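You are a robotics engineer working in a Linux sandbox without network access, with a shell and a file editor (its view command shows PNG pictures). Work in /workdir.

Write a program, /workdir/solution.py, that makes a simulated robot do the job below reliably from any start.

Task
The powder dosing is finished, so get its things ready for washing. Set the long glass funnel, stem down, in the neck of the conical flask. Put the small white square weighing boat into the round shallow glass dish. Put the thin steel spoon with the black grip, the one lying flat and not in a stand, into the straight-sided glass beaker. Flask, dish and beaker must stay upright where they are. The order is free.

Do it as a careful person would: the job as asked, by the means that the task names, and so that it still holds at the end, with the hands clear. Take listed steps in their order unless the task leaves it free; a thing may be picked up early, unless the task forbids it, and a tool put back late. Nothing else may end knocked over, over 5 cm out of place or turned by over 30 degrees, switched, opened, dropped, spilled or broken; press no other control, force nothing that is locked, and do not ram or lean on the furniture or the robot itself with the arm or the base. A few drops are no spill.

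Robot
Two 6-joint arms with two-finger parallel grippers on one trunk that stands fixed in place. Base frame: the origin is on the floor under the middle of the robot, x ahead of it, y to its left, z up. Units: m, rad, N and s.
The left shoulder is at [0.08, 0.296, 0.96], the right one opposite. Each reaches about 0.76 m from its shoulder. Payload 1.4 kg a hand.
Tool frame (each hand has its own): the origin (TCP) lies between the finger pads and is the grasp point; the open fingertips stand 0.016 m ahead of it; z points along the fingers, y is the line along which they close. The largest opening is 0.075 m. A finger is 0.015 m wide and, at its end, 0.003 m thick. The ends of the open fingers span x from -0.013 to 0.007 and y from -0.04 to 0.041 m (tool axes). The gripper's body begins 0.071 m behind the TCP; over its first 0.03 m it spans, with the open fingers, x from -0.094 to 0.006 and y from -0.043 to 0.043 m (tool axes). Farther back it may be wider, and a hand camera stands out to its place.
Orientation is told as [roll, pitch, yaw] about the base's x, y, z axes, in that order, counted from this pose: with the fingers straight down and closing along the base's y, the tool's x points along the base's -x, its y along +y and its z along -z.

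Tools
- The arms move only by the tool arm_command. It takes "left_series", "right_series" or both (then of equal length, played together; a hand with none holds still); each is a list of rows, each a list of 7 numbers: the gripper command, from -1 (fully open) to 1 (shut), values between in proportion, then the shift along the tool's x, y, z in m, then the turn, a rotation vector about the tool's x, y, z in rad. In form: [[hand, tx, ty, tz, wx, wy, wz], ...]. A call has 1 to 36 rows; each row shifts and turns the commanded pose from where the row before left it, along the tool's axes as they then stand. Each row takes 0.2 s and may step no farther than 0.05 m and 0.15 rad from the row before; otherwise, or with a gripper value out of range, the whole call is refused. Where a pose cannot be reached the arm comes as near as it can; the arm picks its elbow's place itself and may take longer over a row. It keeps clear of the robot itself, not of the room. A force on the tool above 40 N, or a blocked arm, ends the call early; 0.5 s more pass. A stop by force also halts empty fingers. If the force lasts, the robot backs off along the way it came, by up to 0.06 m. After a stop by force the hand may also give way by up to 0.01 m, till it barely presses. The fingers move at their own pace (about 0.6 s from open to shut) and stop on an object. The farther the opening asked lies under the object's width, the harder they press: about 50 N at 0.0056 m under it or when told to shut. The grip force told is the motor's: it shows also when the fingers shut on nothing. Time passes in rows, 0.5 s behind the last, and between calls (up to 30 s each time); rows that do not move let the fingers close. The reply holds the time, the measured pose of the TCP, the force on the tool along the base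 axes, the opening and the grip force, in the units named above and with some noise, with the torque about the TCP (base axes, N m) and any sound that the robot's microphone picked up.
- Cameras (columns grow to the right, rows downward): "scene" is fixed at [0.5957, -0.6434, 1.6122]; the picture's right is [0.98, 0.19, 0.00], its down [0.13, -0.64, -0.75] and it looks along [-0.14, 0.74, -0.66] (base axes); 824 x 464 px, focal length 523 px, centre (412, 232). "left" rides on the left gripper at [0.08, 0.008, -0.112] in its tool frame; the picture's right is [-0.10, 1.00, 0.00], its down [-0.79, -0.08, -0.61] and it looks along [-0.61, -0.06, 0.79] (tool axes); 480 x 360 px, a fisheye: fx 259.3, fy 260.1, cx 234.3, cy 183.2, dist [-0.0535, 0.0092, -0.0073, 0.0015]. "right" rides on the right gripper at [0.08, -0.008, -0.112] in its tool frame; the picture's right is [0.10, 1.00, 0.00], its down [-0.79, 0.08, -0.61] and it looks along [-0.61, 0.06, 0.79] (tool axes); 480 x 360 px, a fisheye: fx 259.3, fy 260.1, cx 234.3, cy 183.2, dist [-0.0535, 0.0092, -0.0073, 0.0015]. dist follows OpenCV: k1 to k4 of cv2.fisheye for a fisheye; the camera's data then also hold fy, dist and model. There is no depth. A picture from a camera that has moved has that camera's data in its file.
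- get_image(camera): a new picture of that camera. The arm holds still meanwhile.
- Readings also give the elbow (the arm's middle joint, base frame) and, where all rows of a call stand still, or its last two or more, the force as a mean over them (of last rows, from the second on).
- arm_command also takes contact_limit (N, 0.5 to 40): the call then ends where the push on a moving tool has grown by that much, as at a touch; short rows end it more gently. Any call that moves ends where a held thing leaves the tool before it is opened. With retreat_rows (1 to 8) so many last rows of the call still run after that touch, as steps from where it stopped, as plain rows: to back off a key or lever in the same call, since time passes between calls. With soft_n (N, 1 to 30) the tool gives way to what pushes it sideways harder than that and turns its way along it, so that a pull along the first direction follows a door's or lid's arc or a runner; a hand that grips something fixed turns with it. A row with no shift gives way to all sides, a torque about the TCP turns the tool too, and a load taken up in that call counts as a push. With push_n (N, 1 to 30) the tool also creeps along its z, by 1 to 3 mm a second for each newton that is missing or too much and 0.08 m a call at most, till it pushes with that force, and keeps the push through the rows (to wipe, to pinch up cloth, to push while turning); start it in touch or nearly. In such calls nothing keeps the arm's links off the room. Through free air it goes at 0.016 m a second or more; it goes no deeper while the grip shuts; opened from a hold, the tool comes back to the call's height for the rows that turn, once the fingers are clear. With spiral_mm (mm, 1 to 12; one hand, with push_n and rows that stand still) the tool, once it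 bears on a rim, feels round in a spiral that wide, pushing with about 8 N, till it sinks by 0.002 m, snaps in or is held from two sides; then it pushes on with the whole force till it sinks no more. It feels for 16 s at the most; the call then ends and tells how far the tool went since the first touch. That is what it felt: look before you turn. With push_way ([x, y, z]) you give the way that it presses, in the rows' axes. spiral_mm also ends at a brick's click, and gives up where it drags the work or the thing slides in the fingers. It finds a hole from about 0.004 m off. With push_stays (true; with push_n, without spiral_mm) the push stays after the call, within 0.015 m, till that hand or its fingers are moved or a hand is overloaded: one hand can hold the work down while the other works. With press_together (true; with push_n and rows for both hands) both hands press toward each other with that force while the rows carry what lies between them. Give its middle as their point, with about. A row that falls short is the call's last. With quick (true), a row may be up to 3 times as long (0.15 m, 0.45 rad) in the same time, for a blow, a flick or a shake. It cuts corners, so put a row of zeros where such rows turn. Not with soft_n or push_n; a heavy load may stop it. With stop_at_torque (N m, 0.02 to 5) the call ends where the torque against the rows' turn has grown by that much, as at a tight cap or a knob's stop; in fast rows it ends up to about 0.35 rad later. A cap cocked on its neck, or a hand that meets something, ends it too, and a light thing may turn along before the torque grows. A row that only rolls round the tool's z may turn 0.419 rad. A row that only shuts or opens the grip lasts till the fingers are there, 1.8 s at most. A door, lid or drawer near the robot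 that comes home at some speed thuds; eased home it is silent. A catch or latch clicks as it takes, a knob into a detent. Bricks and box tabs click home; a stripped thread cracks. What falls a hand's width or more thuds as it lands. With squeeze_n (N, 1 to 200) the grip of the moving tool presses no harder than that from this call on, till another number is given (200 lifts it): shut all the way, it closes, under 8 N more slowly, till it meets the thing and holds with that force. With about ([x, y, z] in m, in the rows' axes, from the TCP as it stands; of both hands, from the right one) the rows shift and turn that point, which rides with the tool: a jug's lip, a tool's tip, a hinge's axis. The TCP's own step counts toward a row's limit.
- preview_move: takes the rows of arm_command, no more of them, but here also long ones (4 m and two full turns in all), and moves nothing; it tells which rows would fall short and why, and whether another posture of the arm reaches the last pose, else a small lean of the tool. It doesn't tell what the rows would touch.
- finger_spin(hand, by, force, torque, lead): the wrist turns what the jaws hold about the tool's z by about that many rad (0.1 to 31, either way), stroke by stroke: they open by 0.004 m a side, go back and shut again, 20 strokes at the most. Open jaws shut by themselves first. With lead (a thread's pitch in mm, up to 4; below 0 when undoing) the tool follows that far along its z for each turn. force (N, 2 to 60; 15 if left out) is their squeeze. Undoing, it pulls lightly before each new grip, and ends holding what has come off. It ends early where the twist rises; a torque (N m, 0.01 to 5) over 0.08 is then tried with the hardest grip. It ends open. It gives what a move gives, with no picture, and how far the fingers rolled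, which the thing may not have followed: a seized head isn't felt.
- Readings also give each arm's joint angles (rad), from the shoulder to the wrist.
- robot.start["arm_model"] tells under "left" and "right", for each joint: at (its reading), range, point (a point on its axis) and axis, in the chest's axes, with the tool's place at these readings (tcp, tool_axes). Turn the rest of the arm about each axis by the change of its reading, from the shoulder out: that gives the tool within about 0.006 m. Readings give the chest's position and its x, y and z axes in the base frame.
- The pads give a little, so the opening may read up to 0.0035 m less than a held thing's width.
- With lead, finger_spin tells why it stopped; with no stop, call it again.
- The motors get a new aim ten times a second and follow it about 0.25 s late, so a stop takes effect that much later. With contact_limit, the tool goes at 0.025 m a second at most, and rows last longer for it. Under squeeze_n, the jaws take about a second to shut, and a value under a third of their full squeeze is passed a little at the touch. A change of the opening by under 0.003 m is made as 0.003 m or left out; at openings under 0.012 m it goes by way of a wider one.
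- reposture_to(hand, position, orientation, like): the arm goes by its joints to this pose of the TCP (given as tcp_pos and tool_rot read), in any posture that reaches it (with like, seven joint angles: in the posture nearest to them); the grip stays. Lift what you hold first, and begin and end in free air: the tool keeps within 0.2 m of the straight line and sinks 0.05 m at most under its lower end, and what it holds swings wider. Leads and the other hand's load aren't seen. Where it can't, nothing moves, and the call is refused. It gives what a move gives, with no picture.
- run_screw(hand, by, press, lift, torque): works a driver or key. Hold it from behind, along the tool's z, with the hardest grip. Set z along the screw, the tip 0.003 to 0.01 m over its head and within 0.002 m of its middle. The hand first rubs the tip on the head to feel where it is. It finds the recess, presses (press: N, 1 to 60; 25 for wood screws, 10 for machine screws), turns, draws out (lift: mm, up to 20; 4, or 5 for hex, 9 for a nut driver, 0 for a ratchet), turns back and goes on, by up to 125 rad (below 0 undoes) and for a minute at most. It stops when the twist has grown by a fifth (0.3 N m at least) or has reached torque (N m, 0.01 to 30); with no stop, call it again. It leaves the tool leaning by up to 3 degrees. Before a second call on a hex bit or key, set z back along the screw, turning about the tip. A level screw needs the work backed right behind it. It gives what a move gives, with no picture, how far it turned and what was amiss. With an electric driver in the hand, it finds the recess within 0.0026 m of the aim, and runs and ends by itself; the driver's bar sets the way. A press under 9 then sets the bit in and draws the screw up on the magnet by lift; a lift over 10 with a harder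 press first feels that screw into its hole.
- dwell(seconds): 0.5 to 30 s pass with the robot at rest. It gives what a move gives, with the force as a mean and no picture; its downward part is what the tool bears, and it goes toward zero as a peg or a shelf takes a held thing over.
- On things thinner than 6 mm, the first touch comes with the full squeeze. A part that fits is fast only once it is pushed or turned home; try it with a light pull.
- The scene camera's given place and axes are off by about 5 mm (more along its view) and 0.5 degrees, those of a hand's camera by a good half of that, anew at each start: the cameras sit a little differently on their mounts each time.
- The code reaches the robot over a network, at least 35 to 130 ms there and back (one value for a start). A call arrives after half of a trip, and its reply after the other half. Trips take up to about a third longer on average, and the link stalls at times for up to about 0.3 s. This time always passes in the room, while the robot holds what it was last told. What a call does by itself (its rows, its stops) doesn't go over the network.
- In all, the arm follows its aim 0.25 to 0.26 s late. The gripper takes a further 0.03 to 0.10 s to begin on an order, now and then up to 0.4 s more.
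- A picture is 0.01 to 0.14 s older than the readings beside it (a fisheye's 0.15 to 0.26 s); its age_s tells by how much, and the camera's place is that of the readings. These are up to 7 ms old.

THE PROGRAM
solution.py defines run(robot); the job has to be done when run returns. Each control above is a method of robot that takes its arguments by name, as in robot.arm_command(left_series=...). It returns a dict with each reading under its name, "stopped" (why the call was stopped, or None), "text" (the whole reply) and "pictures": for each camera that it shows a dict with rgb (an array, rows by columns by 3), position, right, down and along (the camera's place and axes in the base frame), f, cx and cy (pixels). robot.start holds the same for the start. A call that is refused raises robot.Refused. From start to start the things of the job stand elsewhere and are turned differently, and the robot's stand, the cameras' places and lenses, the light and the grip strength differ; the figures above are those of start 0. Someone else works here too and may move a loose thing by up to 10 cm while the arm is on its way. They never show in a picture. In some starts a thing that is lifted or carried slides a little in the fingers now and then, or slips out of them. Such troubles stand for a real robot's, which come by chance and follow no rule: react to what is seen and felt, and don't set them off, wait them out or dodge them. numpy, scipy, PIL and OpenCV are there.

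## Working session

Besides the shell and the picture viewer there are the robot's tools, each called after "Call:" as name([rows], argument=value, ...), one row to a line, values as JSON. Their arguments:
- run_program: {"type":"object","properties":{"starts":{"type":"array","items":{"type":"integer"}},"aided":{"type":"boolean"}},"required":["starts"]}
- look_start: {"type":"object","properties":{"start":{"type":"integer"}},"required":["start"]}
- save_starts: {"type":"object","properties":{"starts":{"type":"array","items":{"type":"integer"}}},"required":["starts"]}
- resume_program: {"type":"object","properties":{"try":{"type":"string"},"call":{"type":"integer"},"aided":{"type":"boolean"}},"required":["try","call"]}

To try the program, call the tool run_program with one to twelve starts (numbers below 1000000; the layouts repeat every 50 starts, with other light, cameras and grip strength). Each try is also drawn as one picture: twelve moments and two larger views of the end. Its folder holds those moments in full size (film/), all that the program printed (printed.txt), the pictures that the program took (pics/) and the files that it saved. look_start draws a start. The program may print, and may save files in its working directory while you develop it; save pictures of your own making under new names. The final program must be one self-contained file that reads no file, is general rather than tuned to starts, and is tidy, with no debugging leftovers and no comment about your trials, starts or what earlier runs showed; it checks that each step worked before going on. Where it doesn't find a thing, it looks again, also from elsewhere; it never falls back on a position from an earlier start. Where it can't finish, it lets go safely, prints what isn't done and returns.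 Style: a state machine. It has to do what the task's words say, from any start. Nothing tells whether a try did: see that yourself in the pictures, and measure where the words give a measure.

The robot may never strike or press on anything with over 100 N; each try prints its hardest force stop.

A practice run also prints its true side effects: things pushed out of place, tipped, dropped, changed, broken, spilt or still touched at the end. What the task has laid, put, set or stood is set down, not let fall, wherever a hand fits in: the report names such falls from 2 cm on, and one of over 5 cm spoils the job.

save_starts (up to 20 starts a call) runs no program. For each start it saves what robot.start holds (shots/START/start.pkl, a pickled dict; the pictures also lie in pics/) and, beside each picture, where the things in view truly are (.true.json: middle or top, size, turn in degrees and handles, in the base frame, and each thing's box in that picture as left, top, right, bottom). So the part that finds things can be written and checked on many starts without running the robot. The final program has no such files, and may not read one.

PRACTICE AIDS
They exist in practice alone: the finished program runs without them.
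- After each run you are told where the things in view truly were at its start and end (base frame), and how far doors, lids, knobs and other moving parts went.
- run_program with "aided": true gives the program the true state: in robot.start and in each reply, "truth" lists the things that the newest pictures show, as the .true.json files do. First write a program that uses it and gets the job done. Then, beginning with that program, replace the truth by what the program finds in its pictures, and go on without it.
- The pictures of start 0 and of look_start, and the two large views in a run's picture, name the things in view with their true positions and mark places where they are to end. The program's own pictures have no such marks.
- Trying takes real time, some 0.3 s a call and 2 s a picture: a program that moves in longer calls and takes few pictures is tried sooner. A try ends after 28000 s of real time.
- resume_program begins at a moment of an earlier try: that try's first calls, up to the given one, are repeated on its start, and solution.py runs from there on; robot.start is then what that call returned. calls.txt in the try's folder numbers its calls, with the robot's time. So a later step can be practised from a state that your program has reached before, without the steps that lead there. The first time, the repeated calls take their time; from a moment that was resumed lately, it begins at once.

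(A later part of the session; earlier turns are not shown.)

```bash
cd /workdir; cat parts/p0_head.py parts/p1_robot.py parts/p4_plan.py
```

```text
"""Gets the powder dosing things ready for washing.

The funnel goes stem down into the flask, the weighing boat into the dish and the spoon into
the beaker. Things are found by matching their outlines in the pictures, the same outlines tell
where the hands truly are, and every move is checked for reach and clearance before it is made.
"""
import collections
import contextlib
import copy
import enum
import itertools

import cv2
import numpy as np
from scipy.spatial.transform import Rotation

BENCH = 0.91                                  # height of the bench top
UP = np.array([0.0, 0.0, 1.0])
SIDE = {"left": 1, "right": -1}
DEG = np.pi / 180


# ---------------------------------------------------------------------------------- geometry

def turn(vector):
    """Rotation matrices of rotation vectors (any leading shape)."""
    vector = np.asarray(vector, float)
    return Rotation.from_rotvec(vector.reshape(-1, 3)).as_matrix().reshape(vector.shape + (3,))


def turn_of(matrix):
    return Rotation.from_matrix(matrix).as_rotvec()


def spin(axis, angle):
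    """Rotation matrices about base axis 0, 1 or 2."""
    angle = np.asarray(angle, float)
    i, j = (axis + 1) % 3, (axis + 2) % 3
    out = np.zeros(angle.shape + (3, 3))
    out[..., axis, axis] = 1
    out[..., i, i] = out[..., j, j] = np.cos(angle)
    out[..., j, i] = np.sin(angle)
    out[..., i, j] = -out[..., j, i]
    return out


def apply(matrix, vector):
    return np.einsum("...ij,...j->...i", matrix, vector)


def unit(vector):
    return vector / (np.linalg.norm(vector, axis=-1, keepdims=True) + 1e-12)


def compose(a, b):
    """Poses are pairs (position, rotation); this is pose b, given in frame a."""
    return a[0] + apply(a[1], b[0]), a[1] @ b[1]


def inverse(a):
    back = np.swapaxes(a[1], -1, -2)
    return -apply(back, a[0]), back


def shifted(pose, by):
    return pose[0] + by, pose[1]


def twisted(pose, twist):
    """The pose moved by twist[:3] and turned about its own origin by twist[3:] (base axes)."""
    return pose[0] + twist[..., :3], turn(twist[..., 3:]) @ pose[1]


def twist_between(a, b):
    return np.r_[b[0] - a[0], turn_of(b[1] @ a[1].T)]


def differs(a, b, shift, angle):
    twist = twist_between(a, b)
    return np.linalg.norm(twist[:3]) > shift or np.linalg.norm(twist[3:]) > angle


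def spread(shift, angle):
    """Uncertainty of a pose, as a twist of standard deviations."""
    return np.r_[np.broadcast_to(shift, 3), np.broadcast_to(angle, 3)]


# --------------------------------------------------------------------------- the robot's body

FINGERS_DOWN = np.diag([-1.0, 1.0, -1.0])
UPPER_ARM, FOREARM = np.array([0, 0, 0.264]), np.array([-0.06, 0, 0.245])
WRIST, HAND = np.array([0, 0, 0.074]), np.array([0.044, 0, 0.1664])
JOINT_LOW = np.array([-1.3, -1.536, 0.38, -1.536, -1.536, -2.059])
JOINT_HIGH = np.array([1.3, 2.059, 3.054, 1.536, 1.536, 2.059])
OPEN = 0.075


def tool_axes(yaw, tilt, roll=0.0):
    """Fingers down, then rolled about x, swung forward by tilt and turned by yaw."""
    return spin(2, yaw) @ spin(0, roll) @ spin(1, -np.asarray(tilt)) @ FINGERS_DOWN


def arm_root(hand):
    return np.array([0.06, 0.3 * SIDE[hand], 0.96])


def links(hand, joints):
    """Frames of upper arm, forearm, wrist and tool, for joint angles of any leading shape."""
    q = np.moveaxis(joints, -1, 0)
    swing = spin(2, q[0])
    upper = arm_root(hand) + 0.02 * swing[..., 0], swing @ spin(1, q[1])
    fore = compose(upper, (UPPER_ARM, spin(1, q[2])))
    wrist = compose(fore, (FOREARM, spin(1, q[3])))
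    roll = compose(wrist, (WRIST, spin(0, q[4]) @ spin(2, q[5])))
    return upper, fore, wrist, compose(roll, (HAND, np.eye(3)))


def joints_for(hand, pose):
    """Joint angles of tool poses, and how far these lie inside the arm's reach (m; < 0: beyond)."""
    pivot = pose[0] - apply(pose[1], HAND) - arm_root(hand)
    swing = np.arctan2(pivot[..., 1], pivot[..., 0])
    m = spin(2, -swing) @ pose[1]
    pitch = (np.arctan2(m[..., 0, 2], m[..., 2, 2]) + 1) % (2 * np.pi) - 1
    out = np.hypot(pivot[..., 0], pivot[..., 1]) - 0.02 - WRIST[2] * np.sin(pitch)
    up = pivot[..., 2] - WRIST[2] * np.cos(pitch)
    a, b, span = UPPER_ARM[2], np.linalg.norm(FOREARM), np.hypot(out, up)
    bend = np.arccos(np.clip((span ** 2 - a * a - b * b) / (2 * a * b), -1, 1))
    shoulder = np.arctan2(out, up) - np.arctan2(b * np.sin(bend), a + b * np.cos(bend))
    elbow = bend + np.arctan2(-FOREARM[0], FOREARM[2])
    joints = np.stack([swing, shoulder, elbow, pitch - shoulder - elbow,
                       -np.arcsin(np.clip(m[..., 1, 2], -1, 1)), np.arctan2(m[..., 1, 0], m[..., 1, 1])], -1)
    return joints, a + b - span


def joint_room(joints):
    """How far the joints are from their limits, as a length at the hand."""
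    return 0.15 * np.minimum(joints - JOINT_LOW, JOINT_HIGH - joints).min(-1)


def beads(start, end, count):
    """Balls (x, y, z, radius) in a row."""
    return np.linspace(start, end, count)


def hand_balls(hand, opening):
    """The gripper with its camera, as balls in the tool frame."""
    o, y = opening / 2, 0.008 * SIDE[hand]
    half = np.vstack([
        [[0.001, o + 0.002, 0.013, 0.003], [0.004, o + 0.002, 0.006, 0.003], [-0.005, o + 0.002, 0.006, 0.003]],
        beads([0.003, o + 0.003, -0.002, 0.004], [-0.002, o + 0.016, -0.056, 0.009], 6),
        beads([-0.010, o + 0.003, -0.002, 0.004], [-0.050, o + 0.012, -0.058, 0.012], 5),
        beads([-0.002, o + 0.016, -0.062, 0.011], [-0.083, o + 0.016, -0.062, 0.011], 6),
        beads([-0.006, 0.031, -0.084, 0.016], [-0.082, 0.031, -0.084, 0.016], 4)])
    return np.vstack([half, half * [1, -1, 1, 1],
                      beads([-0.009, 0, -0.085, 0.016], [-0.079, 0, -0.085, 0.016], 3),
                      beads([-0.044, 0, -0.11, 0.034], [-0.044, 0, -0.166, 0.034], 3),
                      beads([-0.005, 0, -0.125, 0.01], [0.068, y, -0.122, 0.01], 5),
                      [[0.087, y, -0.121, 0.017]]])


LINK_BALLS = (beads([0, 0, 0.08, 0.05], [0, 0, 0.264, 0.05], 5),
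              beads([-0.05, 0, 0.02, 0.046], [-0.06, 0, 0.245, 0.04], 7),
              np.array([[-0.025, 0, 0.02, 0.034], [0.022, 0, 0.04, 0.032], [-0.06, 0, 0.074, 0.044]]))


def placed(pose, balls):
    centres = balls[:, :3] @ np.swapaxes(pose[1], -1, -2) + pose[0][..., None, :]
    return np.concatenate([centres, np.broadcast_to(balls[:, 3:], centres.shape[:-1] + (1,))], -1)


# ---------------------------------------------------------------------------------- planning

PROFILES = {                                  # shells about each thing's z: radius + 1j * height
    "beaker": np.array([0.036, 0.036 + 0.095j]),
    "flask": np.array([0.042, 0.042 + 0.01j, 0.0165 + 0.107j, 0.0175 + 0.145j]),
    "dish": np.array([0.044, 0.044 + 0.014j]),
    "funnel": np.array([0.004 - 0.142j, 0.004, 0.045 + 0.094j, 0.094j]),
    "spoon": np.array([0.006 - 0.112j, 0.003 - 0.014j, 0.02 - 0.013j, 0.02 + 0.013j, 0.013j]),
    "boat": np.array([0.03, 0.03 + 0.01j, 0.01j])}
LOAD_BALLS = {
    "funnel": np.vstack([beads([0, 0, -0.138, 0.004], [0, 0, 0, 0.005], 11),
                         beads([0, 0, 0.02, 0.013], [0, 0, 0.065, 0.03], 3),
                         np.c_[ring(0.037, 0.087, 10, LINE)[0], np.full(10, 0.009)]]),
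    "spoon": np.vstack([beads([0, 0, -0.106, 0.006], [0, 0, -0.025, 0.004], 7), [[0, 0, 0, 0.016]]]),
    "boat": np.c_[ring(0.024, 0.005, 8, LINE)[0], np.full(8, 0.005)]}
WIDTH = {"boat": 0.045, "spoon": 0.032, "rod": 0.0014, "funnel": 0.0095}    # of the parts that are gripped
WIDE = {"boat": 0.07, "spoon": 0.052, "rod": 0.022, "funnel": 0.036, None: 0.0}     # opening on the way to them
LOOSE = {"boat": 0.054, "spoon": 0.05, "funnel": 0.05}                      # and after letting go
STEM = {"spoon": "rod", "funnel": "funnel"}                                 # the parts that are round
FINGERTIP = np.array([0.006, 0, 0.018])
STEM_GRIP = 0.014                             # below the funnel's cone
LOW_END = {"boat": 0.0, "spoon": SPOON_LENGTH, "funnel": FUNNEL_STEM}
ENOUGH, PLENTY = 0.002, 0.02                  # margins of reach and clearance
NOBODY = np.zeros((0, 4))                     # no balls of another arm to keep clear of


class Trouble(Exception):
    """A step could not be done, or did not work."""


def pick_one(poses, index):
    return poses[0][index], poses[1][index]


def worth_of(margin):
    """The last millimetres of a margin count most."""
    return margin - 3 * np.maximum(0.008 - margin, 0)


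def grid(*ranges):
    return [values.ravel() for values in np.meshgrid(*ranges)]


def grips(name):
    """Ways to take a thing: tool poses in its frame, and what each costs over the best way."""
    if name == "boat":
        side, tilt = grid(np.arange(4) * 90, np.arange(20, 53, 4))
        axes = tool_axes(side * DEG, tilt * DEG)
        return (0.002 * UP - axes @ FINGERTIP, axes), 1e-4 * np.abs(tilt - 30)
    if name == "spoon":
        skew, roll, tilt = grid((-8, 0, 8), (-14, -7, 0, 7, 14), np.arange(3, 37, 3))
        axes = spin(0, skew * DEG) @ spin(2, roll * DEG) @ spin(1, (90 - tilt) * DEG)
        tips = np.stack([SPOON_GRIP[0] - 0.0035 - 0.0004 * np.abs(roll), 0 * tilt, 0.0003 * tilt], -1)
        return (tips - axes @ FINGERTIP, axes), 1e-4 * (np.abs(tilt - 15) + 5 * np.abs(roll) + 4 * np.abs(skew))
    roll, tilt = grid(np.arange(-45, 46, 15), np.arange(5, 31, 5))
    axes = spin(2, roll * DEG) @ spin(1, (90 - tilt) * DEG)
    return (-STEM_GRIP * UP - axes @ [-0.002, 0, 0.003], axes), 1e-4 * (np.abs(tilt - 15) + 0.7 * np.abs(roll))


def stem_grips(name):
    """Ways to take a fallen spoon by its rod or a funnel by its stem, each from all sides: tool
    poses [way, side] in the thing's frame, and their costs."""
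    places, tilts, depth = {"spoon": ((-0.04, -0.052, -0.064), np.arange(-40, 41, 20), 0.01),
                            "funnel": ((-0.017, -0.032, -0.047), (6, 14, 22, 30), 0.004)}[name]
    ways = np.array([way for way in itertools.product(places, tilts, (0, 180)) if way[1] >= 0 or way[2]])
    place, tilt, flip = ways.T[..., None]
    axes = spin(2, np.arange(0, 360, 15) * DEG) @ spin(0, flip * DEG) @ spin(1, (90 - tilt) * DEG)
    return (place[..., None] * UP - axes @ [-0.002, 0, depth], axes), 0.1 * (places[0] - place)


def roll_of(grip):
    """From which side, about the thing's z, the fingers come."""
    return np.arctan2(grip[1][1, 2], grip[1][0, 2])


def squared(part, seat):
    """A thing's pose in the tool frame once the closing fingers have centred and aligned it."""
    across = unit(seat[1][1] * [1, 1, 0]) if part in STEM.values() else np.rint(seat[1][1])
    return seat[0] * [1, 0, 1], turn(np.cross(seat[1] @ across, [0, 1, 0])) @ seat[1]


def above(grasp, height=0.035):
    """A pose from which the hand looks at a thing and goes down to it."""
    return shifted(grasp, height * UP - 0.025 * grasp[1][..., 2])


def lowering(name, grip, vessel, way, depth):
    """Tool poses that hold a thing over (depth 0) or down in (depth 1) its vessel.

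    way holds the fingers' heading, how far the thing's top leans that way, and how much the
    last pose is eased (0 to 1) for an arm that is short of room."""
    heading, lean, ease, depth = np.broadcast_arrays(*np.moveaxis(way, -1, 0), depth)
    if name == "funnel":                                              # it turns about the middle of the neck
        lean = lean * (1 - 0.8 * depth)
        ahead, height = 0 * depth, FLASK_HEIGHT - 0.01 + 0 * depth
        along = (1 - depth) * (FUNNEL_STEM + 0.022) + depth * (STEM_GRIP + 0.023)
    elif name == "spoon":                                             # the grip has to end inside the rim
        ahead, along = -depth * (0.012 + 0.032 * np.sin(lean)), SPOON_LENGTH + 0 * depth
        height = (1 - depth) * (BEAKER_HEIGHT + 0.02) + depth * (0.008 + 0.008 * ease)
    else:
        ahead, along, height = -0.006 * ease, 0 * depth, 0.0075 - 0.02 * np.sin(lean) + 0.03 * (1 - depth)
    facing = spin(2, heading)
    axes = facing @ spin(1, lean) @ spin(2, -roll_of(grip))
    position = vessel + ahead[..., None] * facing[..., 0] + height[..., None] * UP + along[..., None] * axes[..., 2]
    return compose((position, axes), grip)


def withdrawn(name, pose):
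    """Where the hand goes when it has let go."""
    back, up = {"boat": (0.02, 0.045), "spoon": (0.06, 0.02), "funnel": (0.07, 0.015)}[name]
    way = pose[1][..., 2] if name == "boat" else unit(pose[1][..., 2] * [1, 1, 0])
    return shifted(pose, up * UP - back * way)


def nudge(boat, dish, axes):
    """Tool poses from which and to which a fingertip in the boat draws it off the dish's rim, to the nearer side."""
    way = (boat.pose()[0] - dish.pose()[0]) * [1, 1, 0]
    out = np.linalg.norm(way)
    radii, height = ((out - 0.01, -0.016), 0.008) if out < 0.043 else ((out + 0.01, out + 0.06), 0.003)
    return [(dish.pose()[0] + height * UP + radius * unit(way) - axes @ FINGERTIP, axes) for radius in radii]


class Planner:
    """Finds poses and paths that the arms reach and that touch nothing."""

    def __init__(self, world):
        self.world = world

    def other(self, arm):
        return next(other for other in self.world.arms.values() if other is not arm)

    def clearance(self, arm, joints, opening, load=None, work=(), others=None, beyond=0.01):
        """The least gap at each posture. The fingers and the load may come near the things named in work."""
        balls, tool = arm.balls(joints, opening), arm.frames(joints)[3]
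        leeway = 0.014 * bool(work) * (np.linalg.norm(balls[..., :3] - tool[0][..., None, :], axis=-1) < 0.055)
        own = balls.shape[-2]
        if load:
            balls = np.concatenate([balls, placed(compose(tool, load[1]), LOAD_BALLS[load[0]])], -2)
        points = balls[..., :3]
        gaps = points[..., 2] - BENCH + bool(work) * (np.arange(balls.shape[-2]) >= own)
        gaps[..., :own] += leeway
        free_to = np.full(gaps.shape, 0.585)          # the bench is taken to be free only up to the job's things
        for thing in self.world.things.values():
            if not thing.known:
                continue
            profile, (position, axes) = PROFILES[thing.name], thing.bed if thing.holder else thing.pose()
            far = max(position[0] + axes[0, 2] * profile.imag + profile.real * np.hypot(*axes[0, :2]))
            far += 0.014 if thing.name == "boat" else 0.025           # the hand would overhang the low boat
            if thing.proven or not thing.fallen:
                free_to = np.maximum(free_to, far - 1.2 * np.maximum(np.abs(points[..., 1] - position[1]) - 0.05, 0))
            if work[:1] == (thing.name,) or isinstance(thing.holder, Arm):
                continue
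            position, axes = thing.pose()
            count = own if thing.name in work else None
            local = (points[..., :count, :] - position) @ axes
            flat = (np.hypot(local[..., 0], local[..., 1]) + 1j * local[..., 2])[..., None] - profile[:-1]
            steps = np.diff(profile)
            apart = np.abs(flat - np.clip((flat / steps).real, 0, 1) * steps).min(-1)
            gaps[..., :count] = np.minimum(gaps[..., :count], apart + (leeway if count else 0))
        gaps = np.minimum(gaps, free_to + beyond - points[..., 0])
        if others is None:
            others = self.other(arm).balls(self.other(arm).joints, OPEN)
        flat = points.reshape(-1, 3)
        for ball in others[(np.abs(others[:, :3] - np.clip(others[:, :3], flat.min(0), flat.max(0))) < 0.1).all(1)]:
            gaps = np.minimum(gaps, np.linalg.norm(points - ball[:3], axis=-1) - ball[3] - 0.015)
        return (gaps - balls[..., 3]).min(-1)

    def margin(self, arm, poses, opening, load=None, work=(), others=None):
        """The lesser of reach and clearance at each tool pose, up to PLENTY."""
        joints, room = arm.solve(poses)
        room = np.array(np.minimum(room, PLENTY))
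        near = room > -0.005
        if near.any():
            room[near] = np.minimum(room[near], self.clearance(arm, joints[near], opening, load, work, others))
        return room

    def placing(self, arm, name, grip, others=None):
        """The best way to put a thing, held so, into its vessel: worth, margin and way."""
        vessel = self.world.things[VESSEL[name]].pose()[0]
        straight = np.arctan2(*(vessel - arm_root(arm.hand))[1::-1])
        leans = np.array({"boat": [0, -5], "spoon": [19, 16, 22], "funnel": [0, -5, -10, -15]}[name])
        swing, lean, ease = grid(np.arange(-60, 61, 10), leans, [0] if name == "funnel" else [0, 0.5, 1])
        ways, work = np.stack([straight + swing * DEG, lean * DEG, ease], -1), (name, VESSEL[name])
        last = lowering(name, grip, vessel, ways, 1)
        margin = np.minimum(*(self.margin(arm, pose, LOOSE[name], None, work, others)
                              for pose in (last, withdrawn(name, last))))
        cost = 4e-5 * np.abs(swing) + 4e-4 * np.abs(lean - leans[0]) + 0.005 * ease
        best = np.argsort(cost - worth_of(margin))[:20]
        poses = lowering(name, grip, vessel, ways[best, None], np.array([0, 0.4, 0.8, 1]))
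        load = name, inverse(grip)
        margin = np.minimum(margin[best], self.margin(arm, poses, WIDTH[name], load, work, others).min(1))
        worth = worth_of(margin) - cost[best]
        return worth.max(), margin[worth.argmax()], ways[best[worth.argmax()]]

    def grasping(self, arm, name, part, grasps, others=None):
        """The margin of grasps on the way down and while the fingers close."""
        stages = [(above(grasps), WIDE[part])]
        stages += [(grasps, opening) for opening in np.linspace(WIDE[part], WIDTH[part], 3)]
        return np.min([self.margin(arm, poses, opening, None, (name,), others) for poses, opening in stages], 0)

    def taking(self, name, pose):
        """The best hand and grip for taking a thing and putting it into its vessel: margin, arm, grip, way."""
        ways, costs = grips(name)
        grasps, best = compose(pose, ways), (-np.inf, -np.inf, None, None, None)
        for arm in self.world.arms.values():
            margins = self.grasping(arm, name, name, grasps, NOBODY)
            worths = worth_of(margins) - 0.002 * np.abs(arm.solve(grasps)[0][:, 5])
            for k in np.argsort(costs - worths):
                if worths[k] - costs[k] > best[0] and margins[k] > -0.005:
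                    grip = inverse(squared(name, inverse(pick_one(ways, k))))
                    worth, margin, way = self.placing(arm, name, grip, NOBODY)
                    worth = min(worths[k], worth) + 0.1 * (worths[k] + worth - 2 * PLENTY) - costs[k]
                    if worth > best[0]:
                        best = worth, min(margins[k], margin), arm, pick_one(ways, k), way
        return best[1:]

    def laying(self, arm, name, part, grip, others=None, floor=-np.inf):
        """The best place to lay a thing, held so, for a new grip: worth (if over floor), margin and tool pose."""
        here = self.world.things[name].pose()[0]
        x, y, yaw = grid((0.41, 0.45, 0.49), np.clip(here[1], -0.3, 0.3) + np.arange(-0.16, 0.17, 0.04),
                         np.arange(-120, 121, 15) * DEG)
        places = resting(POSTURES[name][0], x + LOW_END[name] * np.maximum(np.cos(yaw), 0), y, yaw)
        poses = compose(shifted(places, (0.004 if part == "rod" else 0.002) * UP),
                        compose((np.zeros(3), spin(2, -roll_of(grip))), grip))
        margin = np.minimum(*(self.margin(arm, each, WIDE[part], (name, inverse(grip)), (name,), others)
                              for each in (poses, above(poses))))
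        worths = worth_of(margin) - 0.008 * np.abs(yaw) - 0.02 * np.linalg.norm(places[0] - here, axis=1)
        best = floor, -np.inf, None
        for k in np.argsort(-worths)[:5]:
            if worths[k] > best[0]:
                worth = worths[k] + np.clip(self.taking(name, pick_one(places, k))[0] - 0.012, -0.02, 0)
                if worth > best[0]:
                    best = worth, margin[k], pick_one(poses, k)
        return best

    def relaying(self, thing):
        """The best hand and grip for taking a fallen spoon or funnel only to lay it anew: margin, arm, grip."""
        name, part = thing.name, STEM[thing.name]
        ways, costs = stem_grips(name)
        grasps, best = compose(thing.pose(), ways), (-np.inf, -np.inf, None, None)
        for arm in self.world.arms.values():
            lowest = (placed(grasps, hand_balls(arm.hand, WIDE[part])) @ [0, 0, 1, -1]).min(-1)
            margins = np.where(lowest > BENCH - 0.001, self.grasping(arm, name, part, grasps, NOBODY), -1)
            worths = worth_of(margins) - costs - 0.008 * np.abs(grasps[1][..., 2, 1])
            for way in np.argsort(-worths.max(1)):
                k = way, worths[way].argmax()
                if margins[k] > -ENOUGH and worths[k] + PLENTY > best[0]:
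                    worth, margin, pose = self.laying(arm, name, part, pick_one(ways, k), NOBODY, best[0] - worths[k])
                    if pose is not None:
                        best = worths[k] + worth, min(margins[k], margin), arm, pick_one(ways, k)
        return best[1:]

    def nudging(self, boat, dish):
        """The best hand and pose for drawing the boat off the dish's rim: margin, arm, grip."""
        yaw, tilt = grid(np.arange(-60, 61, 10), np.arange(20, 51, 5))
        start, end = nudge(boat, dish, tool_axes(yaw * DEG, tilt * DEG))
        ways = []
        for arm in self.world.arms.values():
            margins = np.min([self.margin(arm, poses, 0.0, None, ("boat", "dish"), NOBODY)
                              for poses in (above(start), start, end)], 0)
            k = np.argmax(margins - 1e-4 * np.abs(tilt - 30) - 0.002 * np.abs(arm.solve(start)[0][:, 5]))
            ways.append((margins[k], arm, compose(inverse(boat.pose()), pick_one(start, k))))
        return max(ways, key=lambda way: way[0])

    def lookout(self, arm, point, along, others, used, farthest):
        """A pose from which this arm's camera sees a point from near by, if possible along a given
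        line and away from the used places; or None."""
        straight = np.arctan2(*(point - arm_root(arm.hand))[1::-1])
        swing, tilt, distance = grid(np.arange(-45, 46, 15), np.arange(35, 66, 10),
                                     (0.2, 0.25, 0.3, 0.36, 0.43, 0.5, 0.58))
        axes = tool_axes(straight + swing * DEG, tilt * DEG)
        eye = point - distance[:, None] * (axes @ [-0.35, 0, 0.94])
        poses = eye - axes @ arm.mount[0], axes
        sight = point + np.linspace(0.3, 1, 12)[:, None, None] * (eye - point)
        free = (np.linalg.norm(sight[..., None, :] - others[:, :3], axis=-1) - others[:, 3]).min((0, 2))
        margin = self.margin(arm, poses, OPEN, others=others + [0, 0, 0, 0.02])
        worth = margin + 0.5 * np.minimum(free, 0.04) - 0.1 * distance + 0.015 * np.abs(unit(point - eye) @ along)
        worth -= sum(0.02 * (np.linalg.norm(poses[0] - place, axis=1) < 0.08) for place in used)
        worth = np.where((margin > 0.012) & (distance <= farthest), worth, -1)
        return pick_one(poses, worth.argmax()) if worth.max() > -1 else None

    def route(self, arm, goal):
        """A smooth path of joint angles to the goal that keeps its distance from everything."""
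        share = np.linspace(0, 1, 31)[:, None]
        line = arm.joints + share * (goal - arm.joints)
        bulges = np.hstack([6.75 * share * (1 - share) ** 2, 6.75 * share ** 2 * (1 - share)])
        load, opening = self.world.load_of(arm), arm.opening
        plenty, beyond = (0.024, 0.024) if load and load[0] == "boat" else (0.035, 0.01)
        ends = self.clearance(arm, line[[0, -1]], opening, load)
        wanted, least = (np.minimum(ends + slope * np.hstack([share, 1 - share]), most).min(1)
                         for slope, most in ((0.15, plenty), (0.1, 0.009)))
        lift = joints_for(arm.hand, shifted(links(arm.hand, line[[0, -1]])[3], 0.005 * UP))[0] - line[[0, -1]]
        bends, clear = np.arange(16)[:, None, None] * np.clip(lift, -0.04, 0.04), 0
        low = np.minimum(JOINT_LOW + [0.03, 0.03, 0.4, 0.03, 0.03, 0.03], line)      # the elbow stays well bent
        for sigma in (0.04, 0.1, 0.2, 0.15, 0.1, 0.06, 0.06, 0.3, 0.2, 0.15, 0.1, 0.06, 0.04, 0):
            paths = np.clip(line + bulges @ bends, low, np.maximum(JOINT_HIGH - 0.03, line))
            lack = np.maximum(wanted[1::2] - self.clearance(arm, paths[:, 1::2], opening, load, beyond=beyond), 0)
            height = links(arm.hand, paths)[3][0][..., 2].mean(1) * bool(load)          # a load is carried low
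            k = (lack.max(1) + lack.mean(1) + 0.004 * np.square(bends).sum((1, 2)) + 0.2 * height).argmin()
            path, clear = paths[k], clear + (lack[k].max() < 0.008)
            if clear == 2 or not bends[k].any() and clear:
                break
            scatter = sigma * self.world.rng.normal(size=(32, 2, 6)) * [0.6, 1, 1, 1, 0.5, 0.5]
            bends = np.vstack([bends[k] * np.linspace(0.4, 1, 4)[:, None, None], bends[k] + scatter])
        if (self.clearance(arm, path, opening, load, beyond=beyond) < least - 0.003).any():
            raise Trouble(f"no free path for the {arm.hand} arm")
        return path
```

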